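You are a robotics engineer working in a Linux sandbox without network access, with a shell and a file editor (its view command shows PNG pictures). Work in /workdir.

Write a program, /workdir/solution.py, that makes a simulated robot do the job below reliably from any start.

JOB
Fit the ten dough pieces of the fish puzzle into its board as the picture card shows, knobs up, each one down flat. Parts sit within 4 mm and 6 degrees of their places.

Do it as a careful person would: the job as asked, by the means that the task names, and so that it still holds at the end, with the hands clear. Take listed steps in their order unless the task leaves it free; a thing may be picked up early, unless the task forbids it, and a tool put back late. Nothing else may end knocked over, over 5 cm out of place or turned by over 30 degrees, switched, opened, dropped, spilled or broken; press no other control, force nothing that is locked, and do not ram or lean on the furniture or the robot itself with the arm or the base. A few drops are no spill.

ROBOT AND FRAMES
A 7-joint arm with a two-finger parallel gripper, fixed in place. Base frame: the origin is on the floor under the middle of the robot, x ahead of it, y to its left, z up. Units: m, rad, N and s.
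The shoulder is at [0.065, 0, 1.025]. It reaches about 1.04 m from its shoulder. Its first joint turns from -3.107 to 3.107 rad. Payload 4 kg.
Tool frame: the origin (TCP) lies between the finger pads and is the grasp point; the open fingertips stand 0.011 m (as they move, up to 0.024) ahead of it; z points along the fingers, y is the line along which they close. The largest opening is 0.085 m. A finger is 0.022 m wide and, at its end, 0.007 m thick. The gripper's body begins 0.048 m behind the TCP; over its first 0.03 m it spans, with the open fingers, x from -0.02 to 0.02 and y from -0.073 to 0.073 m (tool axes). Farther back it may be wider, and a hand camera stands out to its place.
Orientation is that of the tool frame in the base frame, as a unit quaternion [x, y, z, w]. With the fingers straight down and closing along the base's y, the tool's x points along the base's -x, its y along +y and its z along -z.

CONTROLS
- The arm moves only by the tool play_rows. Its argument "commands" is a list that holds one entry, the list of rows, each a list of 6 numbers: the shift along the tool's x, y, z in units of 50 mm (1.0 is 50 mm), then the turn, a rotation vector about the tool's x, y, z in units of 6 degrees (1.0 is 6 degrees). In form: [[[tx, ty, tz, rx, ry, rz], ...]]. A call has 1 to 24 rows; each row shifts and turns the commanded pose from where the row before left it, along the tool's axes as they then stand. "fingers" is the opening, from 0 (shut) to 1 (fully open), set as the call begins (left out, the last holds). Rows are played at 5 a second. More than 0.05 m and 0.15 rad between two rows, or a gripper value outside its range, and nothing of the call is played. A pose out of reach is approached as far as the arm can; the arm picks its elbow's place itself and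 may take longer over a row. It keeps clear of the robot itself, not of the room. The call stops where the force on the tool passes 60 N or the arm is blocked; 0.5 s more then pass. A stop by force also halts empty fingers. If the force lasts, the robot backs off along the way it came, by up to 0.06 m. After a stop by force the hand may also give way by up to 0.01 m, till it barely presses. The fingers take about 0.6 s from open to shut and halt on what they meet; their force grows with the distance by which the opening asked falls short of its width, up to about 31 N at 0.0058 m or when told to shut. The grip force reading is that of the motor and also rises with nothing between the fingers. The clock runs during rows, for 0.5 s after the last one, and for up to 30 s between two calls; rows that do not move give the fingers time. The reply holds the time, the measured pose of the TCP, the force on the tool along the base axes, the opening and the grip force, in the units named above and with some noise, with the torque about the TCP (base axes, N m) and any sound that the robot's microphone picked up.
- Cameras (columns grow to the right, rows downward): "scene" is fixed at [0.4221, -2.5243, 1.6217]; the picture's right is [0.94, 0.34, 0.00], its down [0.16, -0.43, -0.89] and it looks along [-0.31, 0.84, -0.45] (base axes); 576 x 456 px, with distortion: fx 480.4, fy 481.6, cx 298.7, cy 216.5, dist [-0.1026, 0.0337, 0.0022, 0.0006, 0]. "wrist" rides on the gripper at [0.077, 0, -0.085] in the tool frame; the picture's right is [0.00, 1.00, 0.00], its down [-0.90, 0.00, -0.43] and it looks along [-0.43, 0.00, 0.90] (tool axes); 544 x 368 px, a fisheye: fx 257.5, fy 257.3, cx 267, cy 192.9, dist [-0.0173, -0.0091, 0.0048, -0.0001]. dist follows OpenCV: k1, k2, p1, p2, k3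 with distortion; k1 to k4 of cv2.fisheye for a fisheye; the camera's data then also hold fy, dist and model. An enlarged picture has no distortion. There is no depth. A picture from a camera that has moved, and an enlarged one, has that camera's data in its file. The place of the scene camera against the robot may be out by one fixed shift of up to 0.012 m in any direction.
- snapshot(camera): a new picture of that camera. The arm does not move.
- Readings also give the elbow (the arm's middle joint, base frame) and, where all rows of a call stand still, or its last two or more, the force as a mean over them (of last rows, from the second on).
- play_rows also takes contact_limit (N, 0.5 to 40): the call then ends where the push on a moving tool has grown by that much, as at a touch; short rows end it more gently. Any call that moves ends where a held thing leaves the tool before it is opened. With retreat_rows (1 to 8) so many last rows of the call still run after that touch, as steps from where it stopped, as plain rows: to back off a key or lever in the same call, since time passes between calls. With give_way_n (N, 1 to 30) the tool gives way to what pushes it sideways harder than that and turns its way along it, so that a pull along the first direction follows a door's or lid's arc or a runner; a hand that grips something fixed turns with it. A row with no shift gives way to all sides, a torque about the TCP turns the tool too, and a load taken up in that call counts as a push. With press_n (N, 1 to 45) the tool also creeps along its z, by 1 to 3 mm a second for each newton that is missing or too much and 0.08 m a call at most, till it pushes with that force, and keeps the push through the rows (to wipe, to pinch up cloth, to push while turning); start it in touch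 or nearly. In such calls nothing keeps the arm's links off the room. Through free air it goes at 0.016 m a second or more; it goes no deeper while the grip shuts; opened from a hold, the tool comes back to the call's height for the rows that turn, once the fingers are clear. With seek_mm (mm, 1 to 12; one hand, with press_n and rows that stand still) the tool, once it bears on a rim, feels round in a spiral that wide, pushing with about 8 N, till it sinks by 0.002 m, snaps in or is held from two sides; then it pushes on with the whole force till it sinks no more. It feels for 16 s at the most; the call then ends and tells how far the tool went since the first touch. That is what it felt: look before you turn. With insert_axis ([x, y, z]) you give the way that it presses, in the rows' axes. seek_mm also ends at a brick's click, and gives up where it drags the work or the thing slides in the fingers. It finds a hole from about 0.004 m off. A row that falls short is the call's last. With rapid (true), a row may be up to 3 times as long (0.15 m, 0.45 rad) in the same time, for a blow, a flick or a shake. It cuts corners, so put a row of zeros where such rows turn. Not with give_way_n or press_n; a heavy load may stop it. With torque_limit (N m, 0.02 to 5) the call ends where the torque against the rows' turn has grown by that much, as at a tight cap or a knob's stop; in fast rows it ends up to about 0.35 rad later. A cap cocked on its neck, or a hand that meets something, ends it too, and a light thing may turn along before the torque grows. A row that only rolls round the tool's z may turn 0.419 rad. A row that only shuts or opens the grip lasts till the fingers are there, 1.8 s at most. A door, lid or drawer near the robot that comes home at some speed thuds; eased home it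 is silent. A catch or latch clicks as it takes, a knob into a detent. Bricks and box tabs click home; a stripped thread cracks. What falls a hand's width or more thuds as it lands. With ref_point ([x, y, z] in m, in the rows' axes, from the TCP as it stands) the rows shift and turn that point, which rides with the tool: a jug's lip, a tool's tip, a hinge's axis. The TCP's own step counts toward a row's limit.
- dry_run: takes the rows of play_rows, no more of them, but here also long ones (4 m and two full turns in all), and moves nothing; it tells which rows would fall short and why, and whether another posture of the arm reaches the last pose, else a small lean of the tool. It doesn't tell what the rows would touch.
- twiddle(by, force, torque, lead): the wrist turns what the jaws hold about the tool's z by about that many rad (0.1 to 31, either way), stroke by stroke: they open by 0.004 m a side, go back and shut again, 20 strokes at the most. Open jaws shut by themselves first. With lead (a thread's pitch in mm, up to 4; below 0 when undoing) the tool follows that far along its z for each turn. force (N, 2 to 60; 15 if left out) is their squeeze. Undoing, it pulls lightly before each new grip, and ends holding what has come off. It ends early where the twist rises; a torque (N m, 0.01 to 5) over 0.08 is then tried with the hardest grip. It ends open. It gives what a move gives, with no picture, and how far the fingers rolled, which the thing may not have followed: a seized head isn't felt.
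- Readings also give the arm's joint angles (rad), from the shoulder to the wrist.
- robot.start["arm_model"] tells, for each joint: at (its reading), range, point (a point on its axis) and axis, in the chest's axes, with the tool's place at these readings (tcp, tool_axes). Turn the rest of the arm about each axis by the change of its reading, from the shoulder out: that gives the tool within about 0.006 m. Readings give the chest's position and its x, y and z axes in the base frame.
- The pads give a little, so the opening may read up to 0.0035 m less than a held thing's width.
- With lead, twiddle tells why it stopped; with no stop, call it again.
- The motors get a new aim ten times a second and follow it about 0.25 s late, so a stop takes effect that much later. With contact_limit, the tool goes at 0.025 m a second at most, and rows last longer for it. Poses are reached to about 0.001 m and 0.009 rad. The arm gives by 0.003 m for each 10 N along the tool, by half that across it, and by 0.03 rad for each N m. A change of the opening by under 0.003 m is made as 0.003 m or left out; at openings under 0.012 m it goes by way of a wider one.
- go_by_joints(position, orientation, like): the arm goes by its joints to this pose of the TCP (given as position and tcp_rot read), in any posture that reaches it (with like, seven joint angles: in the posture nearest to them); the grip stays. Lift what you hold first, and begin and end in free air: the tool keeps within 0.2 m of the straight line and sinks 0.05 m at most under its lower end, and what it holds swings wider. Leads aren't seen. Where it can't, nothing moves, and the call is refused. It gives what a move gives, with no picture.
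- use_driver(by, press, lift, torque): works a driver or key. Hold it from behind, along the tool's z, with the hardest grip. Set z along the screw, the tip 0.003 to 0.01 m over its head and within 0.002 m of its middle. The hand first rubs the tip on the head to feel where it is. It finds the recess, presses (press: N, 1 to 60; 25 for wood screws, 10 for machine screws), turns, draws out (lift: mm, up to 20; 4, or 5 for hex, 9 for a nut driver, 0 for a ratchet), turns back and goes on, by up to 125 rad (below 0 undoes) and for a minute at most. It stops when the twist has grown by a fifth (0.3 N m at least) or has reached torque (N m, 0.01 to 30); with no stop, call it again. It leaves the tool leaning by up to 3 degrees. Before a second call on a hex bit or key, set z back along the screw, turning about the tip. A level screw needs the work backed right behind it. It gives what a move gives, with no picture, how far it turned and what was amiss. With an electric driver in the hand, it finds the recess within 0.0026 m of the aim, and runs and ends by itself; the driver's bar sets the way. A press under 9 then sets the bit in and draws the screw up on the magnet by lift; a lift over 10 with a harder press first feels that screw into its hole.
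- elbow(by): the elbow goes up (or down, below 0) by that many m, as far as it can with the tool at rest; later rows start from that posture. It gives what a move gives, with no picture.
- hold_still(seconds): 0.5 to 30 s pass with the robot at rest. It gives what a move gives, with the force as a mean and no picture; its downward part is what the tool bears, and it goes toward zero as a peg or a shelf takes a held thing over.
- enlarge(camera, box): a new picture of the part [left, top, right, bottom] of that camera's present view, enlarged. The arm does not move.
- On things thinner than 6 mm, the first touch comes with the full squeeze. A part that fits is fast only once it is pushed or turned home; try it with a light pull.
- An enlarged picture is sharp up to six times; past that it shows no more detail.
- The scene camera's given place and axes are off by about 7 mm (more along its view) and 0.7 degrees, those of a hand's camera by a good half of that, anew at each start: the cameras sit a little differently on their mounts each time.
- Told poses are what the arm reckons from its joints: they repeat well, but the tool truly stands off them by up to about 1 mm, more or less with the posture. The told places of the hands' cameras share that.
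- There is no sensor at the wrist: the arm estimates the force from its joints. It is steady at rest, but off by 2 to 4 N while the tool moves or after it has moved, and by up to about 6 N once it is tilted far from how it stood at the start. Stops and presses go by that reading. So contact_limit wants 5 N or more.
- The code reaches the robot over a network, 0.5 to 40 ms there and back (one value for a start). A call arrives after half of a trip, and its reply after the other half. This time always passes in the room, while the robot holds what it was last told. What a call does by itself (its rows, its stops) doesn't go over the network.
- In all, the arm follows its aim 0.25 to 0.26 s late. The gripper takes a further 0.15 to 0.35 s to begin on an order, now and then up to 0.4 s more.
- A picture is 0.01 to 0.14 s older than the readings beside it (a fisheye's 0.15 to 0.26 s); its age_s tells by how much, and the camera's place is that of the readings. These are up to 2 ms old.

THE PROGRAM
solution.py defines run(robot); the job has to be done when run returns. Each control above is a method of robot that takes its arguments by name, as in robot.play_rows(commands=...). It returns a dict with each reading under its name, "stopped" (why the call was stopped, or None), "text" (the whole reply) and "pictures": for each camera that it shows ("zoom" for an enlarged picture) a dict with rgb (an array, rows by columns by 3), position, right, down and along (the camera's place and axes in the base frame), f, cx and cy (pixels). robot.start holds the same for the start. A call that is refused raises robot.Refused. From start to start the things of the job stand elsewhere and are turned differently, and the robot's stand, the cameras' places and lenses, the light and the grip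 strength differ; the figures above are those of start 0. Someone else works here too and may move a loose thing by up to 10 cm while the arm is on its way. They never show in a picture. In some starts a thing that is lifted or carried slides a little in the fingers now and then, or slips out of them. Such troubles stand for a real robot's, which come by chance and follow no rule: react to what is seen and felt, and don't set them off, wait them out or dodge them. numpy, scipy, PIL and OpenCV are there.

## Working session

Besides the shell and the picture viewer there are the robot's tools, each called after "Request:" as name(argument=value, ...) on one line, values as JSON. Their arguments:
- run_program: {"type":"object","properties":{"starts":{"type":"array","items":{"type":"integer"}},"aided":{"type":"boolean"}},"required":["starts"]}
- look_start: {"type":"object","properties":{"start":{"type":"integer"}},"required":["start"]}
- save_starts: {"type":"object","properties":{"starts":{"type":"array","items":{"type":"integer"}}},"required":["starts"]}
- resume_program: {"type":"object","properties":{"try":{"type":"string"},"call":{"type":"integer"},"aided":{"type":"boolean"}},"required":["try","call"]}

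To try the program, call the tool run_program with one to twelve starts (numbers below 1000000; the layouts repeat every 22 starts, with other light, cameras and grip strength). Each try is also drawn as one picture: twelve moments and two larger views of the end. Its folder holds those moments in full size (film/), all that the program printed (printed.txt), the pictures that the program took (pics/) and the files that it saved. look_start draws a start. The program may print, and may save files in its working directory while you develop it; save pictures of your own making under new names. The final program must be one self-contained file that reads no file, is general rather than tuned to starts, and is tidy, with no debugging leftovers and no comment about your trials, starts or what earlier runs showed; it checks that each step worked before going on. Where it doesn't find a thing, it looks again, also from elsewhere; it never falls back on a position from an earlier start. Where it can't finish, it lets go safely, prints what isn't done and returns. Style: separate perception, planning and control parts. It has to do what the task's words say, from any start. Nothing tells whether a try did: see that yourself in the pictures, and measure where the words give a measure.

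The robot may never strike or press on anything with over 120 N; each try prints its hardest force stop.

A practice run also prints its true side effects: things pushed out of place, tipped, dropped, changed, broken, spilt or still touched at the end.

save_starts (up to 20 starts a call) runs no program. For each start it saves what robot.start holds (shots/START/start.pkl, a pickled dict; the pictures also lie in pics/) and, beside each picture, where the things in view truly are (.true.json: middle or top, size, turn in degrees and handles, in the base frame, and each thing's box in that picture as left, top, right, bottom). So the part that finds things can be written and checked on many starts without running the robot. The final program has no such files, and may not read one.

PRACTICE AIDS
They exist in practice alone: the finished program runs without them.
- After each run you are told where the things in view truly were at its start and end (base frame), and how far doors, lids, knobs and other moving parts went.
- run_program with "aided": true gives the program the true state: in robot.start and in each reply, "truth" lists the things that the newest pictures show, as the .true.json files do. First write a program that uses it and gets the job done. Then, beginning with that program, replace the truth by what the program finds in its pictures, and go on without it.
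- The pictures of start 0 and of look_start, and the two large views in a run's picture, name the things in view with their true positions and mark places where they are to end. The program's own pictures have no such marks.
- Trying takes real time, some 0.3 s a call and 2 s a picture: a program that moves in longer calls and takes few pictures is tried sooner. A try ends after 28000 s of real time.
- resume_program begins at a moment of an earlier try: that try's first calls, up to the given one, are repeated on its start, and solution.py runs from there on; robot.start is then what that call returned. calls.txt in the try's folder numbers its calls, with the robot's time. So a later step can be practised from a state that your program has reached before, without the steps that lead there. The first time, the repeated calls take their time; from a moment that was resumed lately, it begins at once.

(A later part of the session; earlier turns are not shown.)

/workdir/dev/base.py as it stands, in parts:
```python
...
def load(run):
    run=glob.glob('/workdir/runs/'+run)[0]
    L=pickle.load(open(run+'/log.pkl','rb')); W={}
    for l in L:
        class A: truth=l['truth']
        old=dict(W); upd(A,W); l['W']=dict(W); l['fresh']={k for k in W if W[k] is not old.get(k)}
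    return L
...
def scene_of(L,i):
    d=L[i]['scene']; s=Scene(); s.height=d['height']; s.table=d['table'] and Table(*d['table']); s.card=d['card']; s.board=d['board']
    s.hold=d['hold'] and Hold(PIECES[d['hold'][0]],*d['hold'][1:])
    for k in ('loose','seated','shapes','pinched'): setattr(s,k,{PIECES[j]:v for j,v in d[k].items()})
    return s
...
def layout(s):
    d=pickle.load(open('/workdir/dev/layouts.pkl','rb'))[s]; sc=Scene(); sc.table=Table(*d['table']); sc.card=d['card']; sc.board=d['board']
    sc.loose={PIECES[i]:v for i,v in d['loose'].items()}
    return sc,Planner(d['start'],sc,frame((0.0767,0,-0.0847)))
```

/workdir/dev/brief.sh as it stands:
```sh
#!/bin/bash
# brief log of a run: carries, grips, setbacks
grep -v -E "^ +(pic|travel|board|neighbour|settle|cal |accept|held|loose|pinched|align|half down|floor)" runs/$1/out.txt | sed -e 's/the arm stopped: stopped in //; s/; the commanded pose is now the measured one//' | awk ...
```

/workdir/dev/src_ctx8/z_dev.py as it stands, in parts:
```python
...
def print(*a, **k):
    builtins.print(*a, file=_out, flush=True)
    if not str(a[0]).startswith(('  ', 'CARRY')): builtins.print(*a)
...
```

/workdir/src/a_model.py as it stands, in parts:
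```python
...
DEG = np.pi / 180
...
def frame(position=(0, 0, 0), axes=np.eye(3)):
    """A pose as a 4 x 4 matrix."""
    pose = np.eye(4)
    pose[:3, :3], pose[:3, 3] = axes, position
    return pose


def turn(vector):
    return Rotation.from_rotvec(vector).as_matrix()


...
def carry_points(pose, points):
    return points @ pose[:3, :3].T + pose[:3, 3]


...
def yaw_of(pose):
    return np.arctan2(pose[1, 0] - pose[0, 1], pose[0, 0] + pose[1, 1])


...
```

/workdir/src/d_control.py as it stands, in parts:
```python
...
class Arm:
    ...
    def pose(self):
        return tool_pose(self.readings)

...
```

Request:
run_program(starts=[33,34,35,36,37,38,39,40,41,42,43,45])

```text
start 33: the program ran to its end; ended at 507 s after 497 calls; force stops 0; side effects: none; picture: runs/063_start33/film.png
truly, at the start (base frame, m): puzzle board middle [0.561, 0.472, 0.738], turned -40.0 degrees; puzzle piece middle [0.682, 0.207, 0.747], turned 29.0 degrees; puzzle piece middle [0.299, 0.539, 0.747], turned -21.0 degrees; puzzle piece middle [0.566, 0.182, 0.747], turned 17.0 degrees; puzzle piece middle [0.428, 0.662, 0.747], turned -73.0 degrees; puzzle piece middle [0.445, 0.305, 0.747], turned -9.0 degrees; puzzle piece middle [0.183, 0.555, 0.747], turned 154.0 degrees; puzzle piece middle [0.831, 0.321, 0.747], turned -136.0 degrees; puzzle piece middle [0.339, 0.383, 0.747], turned -38.0 degrees; puzzle piece middle [0.623, 0.084, 0.747], turned 158.0 degrees; puzzle piece middle [0.234, 0.472, 0.747], turned 7.0 degrees
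truly, at the end (base frame, m): puzzle board middle [0.561, 0.472, 0.738], turned -40.0 degrees; puzzle piece middle [0.489, 0.534, 0.755], turned -40.0 degrees; puzzle piece middle [0.547, 0.523, 0.755], turned -41.0 degrees; puzzle piece middle [0.511, 0.482, 0.755], turned -40.0 degrees; puzzle piece middle [0.583, 0.49, 0.755], turned -42.0 degrees; puzzle piece middle [0.548, 0.45, 0.755], turned -40.0 degrees; puzzle piece middle [0.599, 0.442, 0.755], turned -41.0 degrees; puzzle piece middle [0.652, 0.428, 0.755], turned -41.0 degrees; puzzle piece middle [0.615, 0.388, 0.755], turned -41.0 degrees; puzzle piece middle [0.618, 0.518, 0.755], turned -41.0 degrees; puzzle piece middle [0.522, 0.416, 0.755], turned -40.0 degrees; picture card middle [0.745, 0.658, 0.858], turned -50.0 degrees
All ten pieces are down flat in their places.
calls 497 pics 95 real 297 attempts [1, 1, 1, 1, 1, 1, 1, 1, 1, 1]
worst offset [1.9  1.38]

start 34: the program ran to its end; ended at 606 s after 556 calls; force stops 0; side effects: none; picture: runs/063_start34/film.png
truly, at the start (base frame, m): puzzle board middle [0.627, 0.392, 0.738], turned -44.0 degrees; puzzle piece middle [0.864, 0.272, 0.747], turned -149.0 degrees; puzzle piece middle [0.444, 0.261, 0.747], turned 114.0 degrees; puzzle piece middle [0.676, 0.067, 0.747], turned 102.0 degrees; puzzle piece middle [0.446, 0.607, 0.747], turned 106.0 degrees; puzzle piece middle [0.542, 0.208, 0.747], turned -107.0 degrees; puzzle piece middle [0.321, 0.541, 0.747], turned 40.0 degrees; puzzle piece middle [0.759, 0.224, 0.747], turned -174.0 degrees; puzzle piece middle [0.417, 0.487, 0.747], turned -102.0 degrees; puzzle piece middle [0.836, 0.143, 0.747], turned 67.0 degrees; puzzle piece middle [0.217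, 0.514, 0.747], turned 94.0 degrees
truly, at the end (base frame, m): puzzle board middle [0.627, 0.392, 0.738], turned -44.0 degrees; puzzle piece middle [0.561, 0.458, 0.755], turned -45.0 degrees; puzzle piece middle [0.618, 0.443, 0.755], turned -45.0 degrees; puzzle piece middle [0.579, 0.405, 0.755], turned -44.0 degrees; puzzle piece middle [0.652, 0.407, 0.755], turned -44.0 degrees; puzzle piece middle [0.615, 0.369, 0.755], turned -44.0 degrees; puzzle piece middle [0.665, 0.359, 0.755], turned -44.0 degrees; puzzle piece middle [0.715, 0.341, 0.755], turned -44.0 degrees; puzzle piece middle [0.676, 0.304, 0.755], turned -44.0 degrees; puzzle piece middle [0.688, 0.433, 0.755], turned -44.0 degrees; puzzle piece middle [0.586, 0.338, 0.755], turned -44.0 degrees; picture card middle [0.811, 0.584, 0.858], turned -31.0 degrees
truly, parts that move: top drawer slides from 0 (shut) to 475 (open) mm: 0 at the start, 0 to 0 on the way, 0 at the end; mini oven door turns from 0 (shut) to 88 (open) degrees: -0 at the start, -0 to -0 on the way, -0 at the end
The orange lower tail: a move was cut short (stopped in row 9: the held thing left the tool; the commanded pose is now the measured one).
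The orange lower tail: a move was cut short (stopped in row 9: the held thing left the tool; the commanded pose is now the measured one).
The orange lower tail: a move was cut short (stopped in row 5: the held thing left the tool; the commanded pose is now the measured one).
The orange lower tail: a move was cut short (stopped in row 4: the held thing left the tool; the commanded pose is now the measured one).
The blue top fin: a move was cut short (stopped in row 3: the arm was blocked (forearm on something outside); the commanded pose is now the measured one).
While recovering, a move was cut short (the arm was blocked (forearm on something outside); the commanded pose is now the measured one).
All ten pieces are down flat in their places.
calls 556 pics 104 real 348 attempts [1, 1, 1, 1, 1, 1, 1, 5, 2, 1]
worst offset [1.68 0.7 ]

start 35: the program ran to its end; ended at 807 s after 711 calls; force stops 0; side effects: none; picture: runs/063_start35/film.png
truly, at the start (base frame, m): puzzle board middle [0.589, 0.47, 0.738], turned -43.0 degrees; puzzle piece middle [0.38, 0.405, 0.747], turned 163.0 degrees; puzzle piece middle [0.666, 0.132, 0.747], turned -113.0 degrees; puzzle piece middle [0.456, 0.729, 0.747], turned 34.0 degrees; puzzle piece middle [0.501, 0.223, 0.747], turned 132.0 degrees; puzzle piece middle [0.375, 0.627, 0.747], turned 48.0 degrees; puzzle piece middle [0.691, 0.28, 0.747], turned 115.0 degrees; puzzle piece middle [0.266, 0.473, 0.747], turned -94.0 degrees; puzzle piece middle [0.756, 0.208, 0.747], turned -29.0 degrees; puzzle piece middle [0.338, 0.536, 0.747], turned -178.0 degrees
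truly, at the end (base frame, m): puzzle board middle [0.589, 0.47, 0.738], turned -43.0 degrees; puzzle piece middle [0.522, 0.534, 0.755], turned -44.0 degrees; puzzle piece middle [0.58, 0.521, 0.755], turned -42.0 degrees; puzzle piece middle [0.542, 0.481, 0.755], turned -43.0 degrees; puzzle piece middle [0.616, 0.484, 0.755], turned -43.0 degrees; puzzle piece middle [0.579, 0.447, 0.755], turned -43.0 degrees; puzzle piece middle [0.628, 0.436, 0.755], turned -43.0 degrees; puzzle piece middle [0.68, 0.421, 0.755], turned -42.0 degrees; puzzle piece middle [0.641, 0.383, 0.755], turned -43.0 degrees; puzzle piece middle [0.65, 0.513, 0.755], turned -43.0 degrees; puzzle piece middle [0.549, 0.415, 0.755], turned -43.0 degrees; picture card middle [0.846, 0.594, 0.858], turned -46.0 degrees
The blue top fin: a move was cut short (stopped in row 17: the held thing left the tool; the commanded pose is now the measured one).
The blue top fin: a move was cut short (stopped in row 9: the held thing left the tool; the commanded pose is now the measured one).
The blue top fin: a move was cut short (stopped in row 5: the held thing left the tool; the commanded pose is now the measured one).
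The blue top fin: a move was cut short (stopped in row 15: the held thing left the tool; the commanded pose is now the measured one).
The blue top fin: a move was cut short (stopped in row 9: the held thing left the tool; the commanded pose is now the measured one).
The blue top fin: a move was cut short (stopped in row 10: the held thing left the tool; the commanded pose is now the measured one).
The blue top fin: a move was cut short (stopped in row 11: the held thing left the tool; the commanded pose is now the measured one).
The yellow head: it is not where it was.
The yellow head: a move was cut short (stopped in row 5: the held thing left the tool; the commanded pose is now the measured one).
All ten pieces are down flat in their places.
calls 711 pics 134 real 456 attempts [4, 1, 1, 1, 1, 1, 2, 1, 9, 1]
worst offset [2.24 1.45]

start 36: the program ran to its end; ended at 553 s after 542 calls; force stops 0; side effects: none; picture: runs/063_start36/film.png
truly, at the start (base frame, m): puzzle board middle [0.426, 0.437, 0.738], turned -44.0 degrees; puzzle piece middle [0.613, 0.317, 0.747], turned -58.0 degrees; puzzle piece middle [0.186, 0.349, 0.747], turned -162.0 degrees; puzzle piece middle [0.419, 0.145, 0.747], turned -110.0 degrees; puzzle piece middle [0.317, 0.67, 0.747], turned -71.0 degrees; puzzle piece middle [0.314, 0.27, 0.747], turned 62.0 degrees; puzzle piece middle [0.143, 0.492, 0.747], turned -107.0 degrees; puzzle piece middle [0.06, 0.436, 0.747], turned 87.0 degrees; puzzle piece middle [0.543, 0.133, 0.747], turned 125.0 degrees; puzzle piece middle [0.158, 0.649, 0.747], turned 32.0 degrees
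truly, at the end (base frame, m): puzzle board middle [0.426, 0.437, 0.738], turned -44.0 degrees; puzzle piece middle [0.359, 0.502, 0.755], turned -44.0 degrees; puzzle piece middle [0.416, 0.488, 0.755], turned -44.0 degrees; puzzle piece middle [0.378, 0.448, 0.755], turned -44.0 degrees; puzzle piece middle [0.451, 0.452, 0.755], turned -44.0 degrees; puzzle piece middle [0.414, 0.414, 0.755], turned -44.0 degrees; puzzle piece middle [0.463, 0.402, 0.755], turned -45.0 degrees; puzzle piece middle [0.516, 0.387, 0.755], turned -45.0 degrees; puzzle piece middle [0.476, 0.35, 0.755], turned -44.0 degrees; puzzle piece middle [0.487, 0.479, 0.755], turned -45.0 degrees; puzzle piece middle [0.384, 0.382, 0.755], turned -44.0 degrees; picture card middle [0.647, 0.556, 0.858], turned -43.0 degrees
The pink lower middle: it is not where it was.
All ten pieces are down flat in their places.
calls 542 pics 98 real 311 attempts [1, 1, 1, 1, 2, 1, 1, 1, 1, 1]
worst offset [1.73 0.89]

start 37: the program ran to its end; ended at 469 s after 461 calls; force stops 0; side effects: none; picture: runs/063_start37/film.png
truly, at the start (base frame, m): puzzle board middle [0.547, 0.476, 0.738], turned -48.0 degrees; puzzle piece middle [0.752, 0.319, 0.747], turned -126.0 degrees; puzzle piece middle [0.358, 0.381, 0.747], turned 99.0 degrees; puzzle piece middle [0.467, 0.241, 0.747], turned 141.0 degrees; puzzle piece middle [0.336, 0.611, 0.747], turned 92.0 degrees; puzzle piece middle [0.618, 0.216, 0.747], turned -18.0 degrees; puzzle piece middle [0.149, 0.459, 0.747], turned 40.0 degrees; puzzle piece middle [0.737, 0.187, 0.747], turned -15.0 degrees; puzzle piece middle [0.257, 0.532, 0.747], turned 23.0 degrees; puzzle piece middle [0.611, 0.081, 0.747],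 turned 17.0 degrees; puzzle piece middle [0.185, 0.656, 0.747], turned -78.0 degrees
truly, at the end (base frame, m): puzzle board middle [0.547, 0.476, 0.738], turned -48.0 degrees; puzzle piece middle [0.485, 0.547, 0.755], turned -48.0 degrees; puzzle piece middle [0.542, 0.528, 0.755], turned -48.0 degrees; puzzle piece middle [0.5, 0.491, 0.755], turned -49.0 degrees; puzzle piece middle [0.574, 0.49, 0.755], turned -48.0 degrees; puzzle piece middle [0.534, 0.454, 0.755], turned -48.0 degrees; puzzle piece middle [0.582, 0.439, 0.755], turned -48.0 degrees; puzzle piece middle [0.635, 0.419, 0.755], turned -48.0 degrees; puzzle piece middle [0.591, 0.385, 0.755], turned -48.0 degrees; puzzle piece middle [0.611, 0.513, 0.755], turned -49.0 degrees; puzzle piece middle [0.502, 0.425, 0.755], turned -47.0 degrees; picture card middle [0.668, 0.69, 0.858], turned -46.0 degrees
truly, parts that move: top drawer slides from 0 (shut) to 475 (open) mm: 0 at the start, 0 to 0 on the way, 0 at the end; mini oven door turns from 0 (shut) to 88 (open) degrees: -0 at the start, -0 to -0 on the way, -0 at the end
All ten pieces are down flat in their places.
calls 461 pics 97 real 285 attempts [1, 1, 1, 1, 1, 1, 1, 1, 1, 1]
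worst offset [2.7 0.6]

start 38: the program ran to its end; ended at 622 s after 611 calls; force stops 0; side effects: none; picture: runs/063_start38/film.png
truly, at the start (base frame, m): puzzle board middle [0.477, 0.336, 0.738], turned -45.0 degrees; puzzle piece middle [0.658, 0.16, 0.747], turned 162.0 degrees; puzzle piece middle [0.314, 0.149, 0.747], turned 138.0 degrees; puzzle piece middle [0.562, 0.08, 0.747], turned -21.0 degrees; puzzle piece middle [0.292, 0.258, 0.747], turned 93.0 degrees; puzzle piece middle [0.441, 0.099, 0.747], turned 69.0 degrees; puzzle piece middle [0.272, 0.493, 0.747], turned -102.0 degrees; puzzle piece middle [0.738, 0.304, 0.747], turned -90.0 degrees; puzzle piece middle [0.192, 0.327, 0.747], turned 31.0 degrees; puzzle piece middle [0.542, -0.022, 0.747], turned -60.0 degrees; puzzle piece middle [0.105, 0.427, 0.747], turned -54.0 degrees
truly, at the end (base frame, m): puzzle board middle [0.477, 0.336, 0.738], turned -45.0 degrees; puzzle piece middle [0.411, 0.403, 0.755], turned -45.0 degrees; puzzle piece middle [0.468, 0.388, 0.755], turned -46.0 degrees; puzzle piece middle [0.429, 0.349, 0.755], turned -46.0 degrees; puzzle piece middle [0.503, 0.35, 0.755], turned -45.0 degrees; puzzle piece middle [0.463, 0.314, 0.755], turned -46.0 degrees; puzzle piece middle [0.514, 0.301, 0.755], turned -45.0 degrees; puzzle piece middle [0.566, 0.285, 0.755], turned -45.0 degrees; puzzle piece middle [0.526, 0.249, 0.755], turned -47.0 degrees; puzzle piece middle [0.539, 0.376, 0.755], turned -45.0 degrees; puzzle piece middle [0.435, 0.282, 0.755], turned -45.0 degrees; picture card middle [0.618, 0.568, 0.858], turned -47.0 degrees
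The purple upper tail: a move was cut short (stopped in row 4: the held thing left the tool; the commanded pose is now the measured one).
The orange lower tail: a move was cut short (stopped in row 5: the held thing left the tool; the commanded pose is now the measured one).
The orange lower tail: a move was cut short (stopped in row 4: the held thing left the tool; the commanded pose is now the measured one).
The orange lower tail: a move was cut short (stopped in row 4: the held thing left the tool; the commanded pose is now the measured one).
The orange lower tail: a move was cut short (stopped in row 3: the held thing left the tool; the commanded pose is now the measured one).
The orange lower tail: a move was cut short (stopped in row 4: the held thing left the tool; the commanded pose is now the measured one).
The orange lower tail: a move was cut short (stopped in row 1: the held thing left the tool; the commanded pose is now the measured one).
All ten pieces are down flat in their places.
calls 611 pics 121 real 351 attempts [1, 1, 1, 1, 1, 1, 2, 7, 1, 1]
worst offset [1.24 1.71]

start 39: the program ran to its end; ended at 625 s after 587 calls; force stops 0; side effects: none; picture: runs/063_start39/film.png
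truly, at the start (base frame, m): puzzle board middle [0.476, 0.441, 0.738], turned -40.0 degrees; puzzle piece middle [0.232, 0.418, 0.747], turned -146.0 degrees; puzzle piece middle [0.537, 0.093, 0.747], turned 141.0 degrees; puzzle piece middle [0.241, 0.756, 0.747], turned 156.0 degrees; puzzle piece middle [0.302, 0.276, 0.747], turned 90.0 degrees; puzzle piece middle [0.328, 0.629, 0.747], turned 102.0 degrees; puzzle piece middle [0.414, 0.237, 0.747], turned 144.0 degrees; puzzle piece middle [0.095, 0.543, 0.747], turned 125.0 degrees; puzzle piece middle [0.478, 0.183, 0.747], turned -73.0 degrees; puzzle piece middle [0.232, 0.531, 0.747], turned -60.0 degrees
truly, at the end (base frame, m): puzzle board middle [0.476, 0.441, 0.738], turned -40.0 degrees; puzzle piece middle [0.404, 0.501, 0.755], turned -39.0 degrees; puzzle piece middle [0.461, 0.491, 0.755], turned -39.0 degrees; puzzle piece middle [0.427, 0.449, 0.755], turned -40.0 degrees; puzzle piece middle [0.5, 0.459, 0.755], turned -40.0 degrees; puzzle piece middle [0.466, 0.418, 0.755], turned -39.0 degrees; puzzle piece middle [0.516, 0.41, 0.755], turned -40.0 degrees; puzzle piece middle [0.569, 0.398, 0.755], turned -40.0 degrees; puzzle piece middle [0.532, 0.357, 0.755], turned -40.0 degrees; puzzle piece middle [0.533, 0.488, 0.755], turned -39.0 degrees; puzzle piece middle [0.438, 0.384, 0.755], turned -40.0 degrees; picture card middle [0.653, 0.637, 0.858], turned -39.0 degrees
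The orange lower tail: a move was cut short (stopped in row 7: the held thing left the tool; the commanded pose is now the measured one).
The blue lower front: it catches on an edge.
All ten pieces are down flat in their places.
calls 587 pics 118 real 352 attempts [1, 1, 2, 1, 1, 1, 1, 2, 1, 1]
worst offset [1.32 1.62]

start 40: the program ran to its end; ended at 515 s after 513 calls; force stops 0; side effects: none; picture: runs/063_start40/film.png
truly, at the start (base frame, m): puzzle board middle [0.519, 0.375, 0.738], turned -44.0 degrees; puzzle piece middle [0.694, 0.233, 0.747], turned -13.0 degrees; puzzle piece middle [0.286, 0.304, 0.747], turned 31.0 degrees; puzzle piece middle [0.78, 0.167, 0.747], turned 45.0 degrees; puzzle piece middle [0.397, 0.66, 0.747], turned -61.0 degrees; puzzle piece middle [0.439, 0.198, 0.747], turned -30.0 degrees; puzzle piece middle [0.328, 0.515, 0.747], turned -15.0 degrees; puzzle piece middle [0.615, 0.02, 0.747], turned -167.0 degrees; puzzle piece middle [0.256, 0.411, 0.747], turned -16.0 degrees; puzzle piece middle [0.527, 0.109, 0.747], turned 149.0 degrees; puzzle piece middle [0.173, 0.492, 0.747], turned -76.0 degrees; picture card middle [0.771, 0.507, 0.858], turned -51.0 degrees
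truly, at the end (base frame, m): puzzle board middle [0.519, 0.375, 0.738], turned -44.0 degrees; puzzle piece middle [0.452, 0.441, 0.755], turned -44.0 degrees; puzzle piece middle [0.508, 0.426, 0.755], turned -44.0 degrees; puzzle piece middle [0.47, 0.386, 0.755], turned -45.0 degrees; puzzle piece middle [0.543, 0.39, 0.755], turned -45.0 degrees; puzzle piece middle [0.506, 0.351, 0.755], turned -45.0 degrees; puzzle piece middle [0.556, 0.341, 0.755], turned -43.0 degrees; puzzle piece middle [0.608, 0.324, 0.755], turned -46.0 degrees; puzzle piece middle [0.568, 0.286, 0.755], turned -43.0 degrees; puzzle piece middle [0.578, 0.416, 0.755], turned -44.0 degrees; puzzle piece middle [0.476, 0.321, 0.755], turned -45.0 degrees; picture card middle [0.771, 0.507, 0.858], turned -51.0 degrees
truly, parts that move: top drawer slides from 0 (shut) to 475 (open) mm: 0 at the start, 0 to 0 on the way, 0 at the end; mini oven door turns from 0 (shut) to 88 (open) degrees: -0 at the start, -0 to -0 on the way, -0 at the end
All ten pieces are down flat in their places.
calls 513 pics 102 real 306 attempts [1, 1, 1, 1, 1, 1, 1, 1, 1, 1]
worst offset [2.15 1.27]

start 41: the program ran to its end; ended at 740 s after 758 calls; force stops 0; side effects: none; picture: runs/063_start41/film.png
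truly, at the start (base frame, m): puzzle board middle [0.552, 0.39, 0.738], turned -44.0 degrees; puzzle piece middle [0.645, 0.128, 0.747], turned 54.0 degrees; puzzle piece middle [0.341, 0.289, 0.747], turned 145.0 degrees; puzzle piece middle [0.473, 0.134, 0.747], turned -97.0 degrees; puzzle piece middle [0.326, 0.697, 0.747], turned 162.0 degrees; puzzle piece middle [0.403, 0.2, 0.747], turned -66.0 degrees; puzzle piece middle [0.291, 0.495, 0.747], turned -59.0 degrees; puzzle piece middle [0.757, 0.192, 0.747], turned -150.0 degrees; puzzle piece middle [0.244, 0.375, 0.747], turned -141.0 degrees; puzzle piece middle [0.596, 0.036, 0.747], turned -173.0 degrees; puzzle piece middle [0.272, 0.597, 0.747], turned 162.0 degrees
truly, at the end (base frame, m): puzzle board middle [0.552, 0.39, 0.738], turned -44.0 degrees; puzzle piece middle [0.484, 0.456, 0.755], turned -43.0 degrees; puzzle piece middle [0.542, 0.441, 0.755], turned -43.0 degrees; puzzle piece middle [0.503, 0.402, 0.755], turned -43.0 degrees; puzzle piece middle [0.576, 0.406, 0.755], turned -43.0 degrees; puzzle piece middle [0.538, 0.368, 0.755], turned -43.0 degrees; puzzle piece middle [0.59, 0.356, 0.755], turned -44.0 degrees; puzzle piece middle [0.642, 0.34, 0.755], turned -43.0 degrees; puzzle piece middle [0.602, 0.302, 0.755], turned -43.0 degrees; puzzle piece middle [0.611, 0.433, 0.755], turned -44.0 degrees; puzzle piece middle [0.51, 0.336, 0.755], turned -44.0 degrees; picture card middle [0.693, 0.608, 0.858], turned -43.0 degrees
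The yellow head: it catches on an edge.
The yellow head: it catches on an edge.
The yellow head: it catches on an edge.
All ten pieces are down flat in their places.
calls 757 pics 152 real 429 attempts [4, 1, 1, 1, 1, 1, 1, 1, 1, 1]
worst offset [2.31 1.74]

start 42: the program ran to its end; ended at 523 s after 503 calls; force stops 0; side effects: none; picture: runs/063_start42/film.png
truly, at the start (base frame, m): puzzle board middle [0.555, 0.39, 0.738], turned -46.0 degrees; puzzle piece middle [0.875, 0.312, 0.747], turned -165.0 degrees; puzzle piece middle [0.45, 0.58, 0.747], turned -9.0 degrees; puzzle piece middle [0.772, 0.11, 0.747], turned -38.0 degrees; puzzle piece middle [0.31, 0.613, 0.747], turned 166.0 degrees; puzzle piece middle [0.399, 0.306, 0.747], turned -47.0 degrees; puzzle piece middle [0.297, 0.456, 0.747], turned 142.0 degrees; puzzle piece middle [0.714, 0.224, 0.747], turned 61.0 degrees; puzzle piece middle [0.502, 0.184, 0.747], turned 152.0 degrees; puzzle piece middle [0.653, 0.069, 0.747], turned 76.0 degrees; puzzle piece middle [0.237, 0.51, 0.747], turned -97.0 degrees
truly, at the end (base frame, m): puzzle board middle [0.555, 0.39, 0.738], turned -46.0 degrees; puzzle piece middle [0.491, 0.458, 0.755], turned -47.0 degrees; puzzle piece middle [0.548, 0.442, 0.755], turned -46.0 degrees; puzzle piece middle [0.508, 0.404, 0.755], turned -45.0 degrees; puzzle piece middle [0.581, 0.404, 0.755], turned -46.0 degrees; puzzle piece middle [0.542, 0.368, 0.755], turned -46.0 degrees; puzzle piece middle [0.591, 0.355, 0.755], turned -47.0 degrees; puzzle piece middle [0.643, 0.337, 0.755], turned -46.0 degrees; puzzle piece middle [0.602, 0.301, 0.755], turned -47.0 degrees; puzzle piece middle [0.617, 0.429, 0.755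], turned -46.0 degrees; puzzle piece middle [0.511, 0.337, 0.755], turned -46.0 degrees; picture card middle [0.75, 0.575, 0.858], turned -39.0 degrees
The orange lower tail: it has slid in the fingers.
All ten pieces are down flat in their places.
calls 503 pics 106 real 312 attempts [1, 1, 1, 1, 1, 1, 1, 2, 1, 1]
worst offset [1.52 0.99]

start 43: the program ran to its end; ended at 606 s after 582 calls; force stops 0; side effects: none; picture: runs/063_start43/film.png
truly, at the start (base frame, m): puzzle board middle [0.494, 0.369, 0.738], turned -36.0 degrees; puzzle piece middle [0.662, 0.177, 0.747], turned 160.0 degrees; puzzle piece middle [0.302, 0.231, 0.747], turned 64.0 degrees; puzzle piece middle [0.492, 0.018, 0.747], turned -141.0 degrees; puzzle piece middle [0.209, 0.462, 0.747], turned 50.0 degrees; puzzle piece middle [0.416, 0.104, 0.747], turned 43.0 degrees; puzzle piece middle [0.325, 0.535, 0.747], turned 94.0 degrees; puzzle piece middle [0.597, 0.081, 0.747], turned 6.0 degrees; puzzle piece middle [0.212, 0.294, 0.747], turned -127.0 degrees; puzzle piece middle [0.655, 0.012, 0.747], turned -115.0 degrees; puzzle piece middle [0.116, 0.348, 0.747], turned 3.0 degrees
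truly, at the end (base frame, m): puzzle board middle [0.494, 0.369, 0.738], turned -36.0 degrees; puzzle piece middle [0.419, 0.425, 0.755], turned -36.0 degrees; puzzle piece middle [0.477, 0.419, 0.755], turned -35.0 degrees; puzzle piece middle [0.445, 0.374, 0.755], turned -35.0 degrees; puzzle piece middle [0.516, 0.389, 0.755], turned -37.0 degrees; puzzle piece middle [0.485, 0.345, 0.755], turned -35.0 degrees; puzzle piece middle [0.536, 0.342, 0.755], turned -36.0 degrees; puzzle piece middle [0.59, 0.333, 0.755], turned -36.0 degrees; puzzle piece middle [0.555, 0.291, 0.755], turned -36.0 degrees; puzzle piece middle [0.548, 0.42, 0.755], turned -36.0 degrees; puzzle piece middle [0.46, 0.31, 0.755], turned -35.0 degrees; picture card middle [0.687, 0.546, 0.858], turned -42.0 degrees
truly, parts that move: mini oven door turns from 0 (shut) to 88 (open) degrees: -0 at the start, -0 to -0 on the way, -0 at the end; top drawer slides from 0 (shut) to 475 (open) mm: 0 at the start, 0 to 0 on the way, 0 at the end
The orange lower tail: it catches on an edge.
The orange lower tail: a move was cut short (stopped in row 9: the held thing left the tool; the commanded pose is now the measured one).
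All ten pieces are down flat in their places.
calls 582 pics 118 real 348 attempts [1, 1, 1, 1, 1, 1, 1, 4, 1, 1]
worst offset [1.64 1.18]

start 45: the program ran to its end; ended at 774 s after 743 calls; force stops 0; side effects: none; picture: runs/063_start45/film.png
truly, at the start (base frame, m): puzzle board middle [0.439, 0.486, 0.738], turned -40.0 degrees; puzzle piece middle [0.577, 0.261, 0.747], turned 6.0 degrees; puzzle piece middle [0.248, 0.331, 0.747], turned 46.0 degrees; puzzle piece middle [0.43, 0.788, 0.747], turned 71.0 degrees; puzzle piece middle [0.353, 0.295, 0.747], turned 100.0 degrees; puzzle piece middle [0.184, 0.41, 0.747], turned -125.0 degrees; puzzle piece middle [0.467, 0.114, 0.747], turned -101.0 degrees; puzzle piece middle [0.155, 0.551, 0.747], turned -84.0 degrees; puzzle piece middle [0.614, 0.137, 0.747], turned -8.0 degrees; puzzle piece middle [0.105, 0.485, 0.747], turned -139.0 degrees
truly, at the end (base frame, m): puzzle board middle [0.439, 0.486, 0.738], turned -40.0 degrees; puzzle piece middle [0.369, 0.547, 0.755], turned -39.0 degrees; puzzle piece middle [0.426, 0.536, 0.755], turned -40.0 degrees; puzzle piece middle [0.391, 0.494, 0.755], turned -40.0 degrees; puzzle piece middle [0.464, 0.503, 0.755], turned -40.0 degrees; puzzle piece middle [0.429, 0.462, 0.755], turned -38.0 degrees; puzzle piece middle [0.479, 0.455, 0.755], turned -39.0 degrees; puzzle piece middle [0.532, 0.442, 0.755], turned -41.0 degrees; puzzle piece middle [0.494, 0.4, 0.755], turned -40.0 degrees; puzzle piece middle [0.496, 0.533, 0.755], turned -40.0 degrees; puzzle piece middle [0.401, 0.429, 0.755], turned -39.0 degrees; picture card middle [0.628, 0.641, 0.858], turned -43.0 degrees
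truly, parts that move: mini oven door turns from 0 (shut) to 88 (open) degrees: -0 at the start, -0 to -0 on the way, -0 at the end
The yellow head: it is not where it was.
All ten pieces are down flat in their places.
calls 743 pics 148 real 442 attempts [2, 1, 1, 2, 1, 1, 3, 1, 3, 1]
worst offset [2.12 1.75]
```

```bash
cd /workdir; grep -n -B14 -A22 "blocked" runs/063_start34/out.txt | cut -c1-200 | head -70
```

```text
419-   travel 2 [ 0.4  0.8  0.  -0.2 -0.4 -0.1] sag 0.021 [1.077, 0.834, 0.642, 1.487, -0.428, 0.815, -0.515]
420-  pic 82 inspect call 473 t 518.1
421-   board [-0.9   0.08  0.24 -0.02 -0.03  0.36] 0.66 113
422-   confirm red belly fin [-1.27 -1.27  0.   -0.    0.    1.04 -4.01] 0.85 95+0 [-0.17  0.48  3.72 -1.13  0.39 -0.68  2.63] 0.97 109+40
423-CARRY blue top fin 7.1 32 True t 518.1
424-   travel 2 [ 0.3  0.3  1.   0.1  0.  -0.1] sag 0.026 [0.576, 1.154, 0.689, 0.981, -0.405, 0.686, -0.487]
425-  pic 83 pick call 478 t 525.1
426-   loose [-0.08  0.3  -0.   -0.    0.   -0.3   0.  ] 1.00 60+0 [1. 1. 1. 1.]
427-   settle [ 0.11 -0.25  0.  ]
428-   pinch 10.71 0.0125 6.2
429-   steady 0.0115 4.6
430-  pic 84 pick call 483 t 531.9
431-   pinched [ 0.3  -0.29 -0.02 -0.02 -0.03  0.05  1.89] 0.98 56+0
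432-   STOP 0.0115 4.4 [-0.6, 0.8, 0.1] [0.3904, 0.4051, 0.8383]
433:The blue top fin: a move was cut short (stopped in row 3: the arm was blocked (forearm on something outside); the commanded pose is now the measured one).
434-   travel 1 [ 4.6 -0.5  7.9  1.5  0.4 -0.8] sag 0.062 [1.787, 0.916, 0.97, 1.717, -0.286, 0.688, -1.206]
435-   STOP 0.0115 4.3 [-2.0, 2.4, -1.7] [0.3793, 0.4128, 0.8348]
436:While recovering, a move was cut short (the arm was blocked (forearm on something outside); the commanded pose is now the measured one).
437-   travel 1 [ 0.6 -0.7  1.3  0.5  0.4 -0.2] sag 0.057 [1.778, 0.918, 0.932, 1.719, -0.239, 0.675, -1.25]
438-  pic 85 lay_down call 495 t 549.3
439-   held [ 0.06  0.05 -0.   -0.   -0.    0.15  0.6 ] 0.96 54+0
440-   travel 2 [-0.2 -0.3 -0.2 -0.1 -0.3  0.2] sag -0.003 [1.206, 0.695, 0.101, 1.662, 0.213, 0.768, -1.574]
441-  pic 86 inspect call 506 t 559.4
442-   confirm blue top fin [-0.78 -0.5  -0.    0.    0.    0.34  1.74] 1.00 124+0 [ 0.   -0.25 -0.74  0.76  0.08  0.01 -0.52] 1.00 124+40
443-CARRY blue top fin 0.9 16 False t 559.4
444-   travel 3 [-0.1 -0.5 -0.9 -0.3  0.3  0.1] sag 0.070 [0.271, 1.047, -0.949, 1.447, 0.592, 1.049, 1.381]
445-  pic 87 pick call 514 t 571.8
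446-   loose [-0.19  0.02  0.   -0.    0.   -0.06 -0.  ] 1.00 86+0 [0.98 1.   1.   1.  ]
447-   settle [ 0.48  0.23 -0.  ]
448-   pinch 10.89 0.012 5.8
449-   steady 0.0115 3.6
450-  pic 88 pick call 519 t 578.6
451-   pinched [-0.22  0.27 -0.    0.    0.   -0.27  0.06] 0.98 54+0
452-   travel 1 [ 0.6 -0.  -0.2 -0.  -0.2 -0.2] sag 0.001 [0.73, 1.098, 0.394, 0.789, -0.419, 1.028, 0.202]
453-  pic 89 align call 525 t 588.2
454-   held [ 0.09 -0.06  0.   -0.   -0.    0.05 -0.5 ] 0.96 53+0
455-   board [ 0.54  0.1   0.48 -0.04  0.04 -0.32] 0.92 103
456-   neighbour pink lower middle [-0.03  0.46 -0.    0.    0.    0.18  0.  ] 0.81 29+0
457-   neighbour purple upper tail [ 0.13 -0.09  0.   -0.   -0.   -0.04 -0.  ] 0.97 32+0
458-   align [-0.8   0.07 33.5   0.36 -0.3   0.03] seat [ 0.18  0.57 -0.2 ] slide 0.5 4.0
```

```bash
cd /workdir; dev/brief.sh 063_start35 70 | cut -c1-170; dev/brief.sh 063_start38 50 | cut -c1-170 | tail -32
```

```text
1 
1    find board 0.84 0.97 563
1    mount [ 0.17 -3.25 -2.51  0.02  0.18  0.37] [0.59 0.47 0.73] 0.46
1 CARRY blue top fin 0.2 24 False t 44.0 | pinch 10.8 0.0128 4.6 | steady 0.012 3.0
1    STOP 0.0108 0.2 [0.4, 0.2, 0.5] [0.6455, 0.5096, 0.8305]
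1 The blue top fin: a move was cut short (stopped in row 17: the held thing left the tool).
1 CARRY blue top fin 6.2 24 True t 81.8 | pinch 10.5 0.0128 4.5
1    STOP 0.012 4.4 [1.0, -1.2, 0.4] [0.6415, 0.507, 0.7831]
1 The blue top fin: a move was cut short (stopped in row 9: the held thing left the tool). |c 1.00 124+40
1 CARRY blue top fin 6.9 24 True t 105.0 | pinch 10.44 0.0124 4.2 | steady 0.0116 3.3
1    STOP 0.0104 0.0 [-0.1, 0.7, -0.2] [0.6439, 0.5046, 0.8317]
1 The blue top fin: a move was cut short (stopped in row 5: the held thing left the tool).
1 CARRY blue top fin 7.0 16 True t 134.2 | pinch 10.2 0.0124 4.4
1    STOP 0.0108 0.9 [0.8, -1.0, 0.5] [0.6318, 0.5022, 0.7836]
1 The blue top fin: a move was cut short (stopped in row 15: the held thing left the tool). |c 0.97 120+40
1 CARRY blue top fin 7.9 24 True t 159.4 | pinch 10.45 0.0124 3.5
1    STOP 0.0128 1.8 [-0.2, -1.4, 1.0] [0.6297, 0.5036, 0.7836]
1 The blue top fin: a move was cut short (stopped in row 9: the held thing left the tool). |c 1.00 124+40
1 CARRY blue top fin 7.2 24 True t 179.6 | pinch 9.65 0.0116 3.5
1    STOP 0.0184 0.0 [2.1, 0.0, 0.6] [0.6327, 0.4998, 0.7833]
1 The blue top fin: a move was cut short (stopped in row 10: the held thing left the tool). |c 1.00 124+40
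1 CARRY blue top fin 7.2 24 True t 198.0 | pinch 9.2 0.0108 3.9 | steady 0.0104 2.8 |c 1.00 124+40
1 CARRY blue lower front 0.3 16 False t 237.0 | pinch 10.5 0.0124 6.4 | steady 0.0116 4.0 |c 0.95 146+40
1 CARRY orange lower tail 0.6 16 False t 276.6 | pinch 10.5 0.0124 6.1 | steady 0.012 3.6 |c 0.88 113+32
1 CARRY red belly fin 0.6 16 False t 326.7 | pinch 10.38 0.012 6.0 | steady 0.0116 4.5 |c 0.97 109+40
1 CARRY green rear 0.8 16 False t 370.6 | pinch 10.53 0.0128 6.5 | steady 0.012 3.4
1    slid [ 0.71  0.11 -0.93  0.4   2.9   3.38  0.08] 1.00 111+0 |c 1.00 163+40
1 CARRY orange upper middle 1.1 24 False t 410.3 | pinch 10.35 0.0128 5.3 | steady 0.012 3.3 |c 0.88 129+38
1 CARRY red upper front 1.2 16 False t 456.1 | pinch 10.14 0.0124 7.0 | steady 0.0116 5.1 |c 0.83 119+36
1 CARRY blue top fin 1.3 24 False t 499.9 | pinch 9.0 0.0108 6.4
1    STOP 0.0096 0.0 [1.0, 0.4, 0.5] [0.4568, 0.3311, 0.7749]
1 The blue top fin: a move was cut short (stopped in row 11: the held thing left the tool). |c 1.00 124+40
1 CARRY pink lower middle 2.1 16 False t 521.6 | pinch 10.47 0.0128 5.3 | steady 0.012 3.2
1    slid [-0.07  0.05 -1.06  1.69  0.77 -0.52  0.53] 0.88 43+0 |c 0.94 141+38
1 CARRY blue top fin 2.1 24 False t 568.7 | pinch 7.51 0.0092 5.9 | steady 0.0084 3.5
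1    slid [-0.05 -0.09 -1.15 -0.92  0.44 -3.81 -0.04] 0.91 31+0 |c 1.00 124+40
1 CARRY purple upper tail 5.7 16 True t 618.9 | pinch 10.23 0.0124 5.5 | steady 0.012 4.2 |c 0.98 124+40
1 CARRY purple upper tail 0.5 16 False t 653.3 | pinch 10.29 0.0128 5.3 | steady 0.012 2.8
1    slid [ 0.28  0.11 -0.63  2.7   0.06  1.19  0.46] 0.89 71+0 |c 0.98 88+40
1 CARRY yellow head 7.3 32 True t 697.4
1 The yellow head: it is not where it was.
1 CARRY yellow head 6.4 24 True t 711.6 | pinch 9.93 0.0124 8.5 | steady 0.0116 5.4
1    STOP 0.0092 0.0 [0.1, -0.9, 0.6] [0.7782, 0.3371, 0.8281]
1 The yellow head: a move was cut short (stopped in row 5: the held thing left the tool).
1 CARRY yellow head 6.5 24 True t 731.5 | pinch 10.35 0.0124 5.6 | steady 0.012 4.0 |c 0.98 168+40
1 CARRY yellow head 1.3 16 False t 762.7 | pinch 10.35 0.0128 7.8 | steady 0.0116 4.5
1    slid [-0.02  0.05 -2.78 -0.01 -0.72  3.86 -0.68] 1.00 122+0 |c 0.92 153+37 |c 0.83 94+24 |c 0.99 107+15 |c 0.99 69+23 |c 1.00 94+24 |c 0.88 104+26 |c 0.83 101+23 |c 
1 All ten pieces are down flat in their places.
1 CARRY green rear 0.9 8 False t 203.9 | pinch 11.19 0.0128 6.8 | steady 0.012 4.6 |c 1.00 163+40
1 CARRY yellow head 0.9 16 False t 255.3 | pinch 11.37 0.0124 7.4 | steady 0.0116 4.5 |c 0.98 168+40
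1 CARRY red belly fin 1.6 0 False t 302.4 | pinch 11.52 0.0128 4.0 | steady 0.0124 2.7 |c 0.96 107+40
1 CARRY pink lower middle 1.8 8 False t 343.8 | pinch 11.13 0.0128 9.7 | steady 0.0116 4.9
1    slid [ 1.48  0.05 -1.53 -0.18  2.84  1.85  0.97] 0.70 64+0
1    slid [ 0.25  0.04 -1.72 -0.53 -0.85  0.8   0.01] 0.71 65+0
1    slid [ 0.05  0.03 -0.39 -0.18 -0.3  -0.03 -0.38] 0.70 64+0
1    slid [-0.05  0.03 -0.21 -0.05 -0.54 -0.08 -0.28] 0.70 64+0 |c 0.90 135+40
1 CARRY orange upper middle 2.6 8 False t 388.2 | pinch 11.4 0.0128 4.8 | steady 0.0124 2.7
1    slid [ 0.14  0.02 -0.26  0.66 -2.71  0.77  0.3 ] 0.88 44+0
1    slid [-0.65 -0.12  0.28 -0.6   0.44 -1.2  -0.03] 0.92 84+0 |c 0.88 129+38
1 CARRY orange lower tail 2.7 -10 False t 444.6 | pinch 11.01 0.0124 8.4
1    STOP 0.0124 5.2 [0.4, -1.1, -0.1] [0.1896, 0.3334, 0.7745]
1 The orange lower tail: a move was cut short (stopped in row 5: the held thing left the tool). |c 0.98 126+31
1 CARRY orange lower tail 1.0 16 False t 463.3 | pinch 11.01 0.012 7.9
1    STOP 0.0124 4.6 [0.7, -0.9, 0.6] [0.1902, 0.3325, 0.7751]
1 The orange lower tail: a move was cut short (stopped in row 4: the held thing left the tool). |c 0.98 126+30
1 CARRY orange lower tail 1.4 16 False t 479.1 | pinch 10.71 0.0116 21.7
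1    STOP 0.0124 6.2 [0.2, -0.6, -0.5] [0.1903, 0.3329, 0.7745]
1 The orange lower tail: a move was cut short (stopped in row 4: the held thing left the tool). |c 0.98 126+30
1 CARRY orange lower tail 1.4 16 False t 494.4 | pinch 10.71 0.0116 7.9
1    STOP 0.0124 4.4 [1.6, -0.9, -0.3] [0.1903, 0.3332, 0.7752]
1 The orange lower tail: a move was cut short (stopped in row 3: the held thing left the tool). |c 0.98 126+30
1 CARRY orange lower tail 1.4 16 False t 509.6 | pinch 10.65 0.0112 13.8
1    STOP 0.0116 4.0 [0.9, -1.7, -1.2] [0.1897, 0.3333, 0.7751]
1 The orange lower tail: a move was cut short (stopped in row 4: the held thing left the tool). |c 0.96 123+31
1 CARRY orange lower tail 2.1 16 False t 525.0
1    STOP 0.0116 6.5 [0.5, 0.6, 0.1] [0.1912, 0.3331, 0.7746]
1 The orange lower tail: a move was cut short (stopped in row 1: the held thing left the tool). |c 0.96 123+31
1 CARRY orange lower tail 2.1 16 False t 539.7 | pinch 10.01 0.0092 19.9 | steady 0.008 14.6 |c 0.87 111+31
1 CARRY red upper front 3.3 16 False t 570.3 | pinch 11.01 0.0124 8.1 | steady 0.0116 4.7 |c 0.91 130+34 |c 1.00 82+22 |c 0.98 63+22 |c 0.96 101+24 |c 0.93 112+23 |c 0.97
1 All ten pieces are down flat in their places.
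```

```bash
cd /workdir; ls runs/063_start34/film; sed -n 483,496p runs/063_start34/calls.txt; cat > /tmp/a.py <<'E'
exec(open('dev/base.py').read())
L=load('063_start34'); S=scene_of(L,84); _,P=layout(12); P.scene=S
st=pickle.load(open('dev/layouts.pkl','rb'))[12]['start']; m=st['arm_model']
def fk(q):
    T=np.eye(4); pts=[]
    for a,at,p,ax in zip(q,m['at'],m['point'],m['axis']):
        p=np.array(p); pts.append(carry_points(T,p)); T=T@frame(p,turn((a-at)*np.array(ax)))@frame(-p)
    return np.array(pts+[carry_points(T,np.array(m['tcp']))])+st['chest position']
X=fk([1.787,0.916,0.97,1.717,-0.286,0.688,-1.206]); np.set_printoptions(precision=3)
print(X); print('table frame'); print(carry_points(np.linalg.inv(S.table.pose),X)); print(S.table.half, yaw_of(S.table.pose)/DEG, S.table.pose[:3,3])
E
python /tmp/a.py
```

```text
00_0s.png
01_22s.png
02_61s.png
03_82s.png
04_106s.png
05_150s.png
06_186s.png
07_266s.png
08_331s.png
09_414s.png
10_569s.png
11_606s.png
483 531.9 s enlarge
484 533.4 s play_rows
485 538.8 s play_rows
486 541.0 s play_rows
487 541.9 s play_rows
488 542.7 s play_rows
489 543.6 s elbow
490 544.6 s play_rows
491 545.3 s play_rows
492 547.6 s elbow
493 548.4 s go_by_joints
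494 549.3 s play_rows
495 549.3 s enlarge
496 550.2 s go_by_joints
[[ 0.06   0.     0.896]
 [ 0.065  0.001  1.025]
 [ 0.036  0.166  1.153]
 [-0.004  0.331  1.277]
 [ 0.147  0.416  1.162]
 [ 0.227  0.457  1.105]
 [ 0.31   0.434  0.962]
 [ 0.381  0.414  0.84 ]]
table frame
[[-0.089 -0.751  0.166]
 [-0.086 -0.746  0.295]
 [-0.223 -0.651  0.423]
 [-0.368 -0.563  0.547]
 [-0.321 -0.395  0.432]
 [-0.294 -0.31   0.375]
 [-0.219 -0.268  0.232]
 [-0.155 -0.232  0.11 ]]
[0.412 0.332] -45.00000000000001 [0.654 0.468 0.73 ]
```

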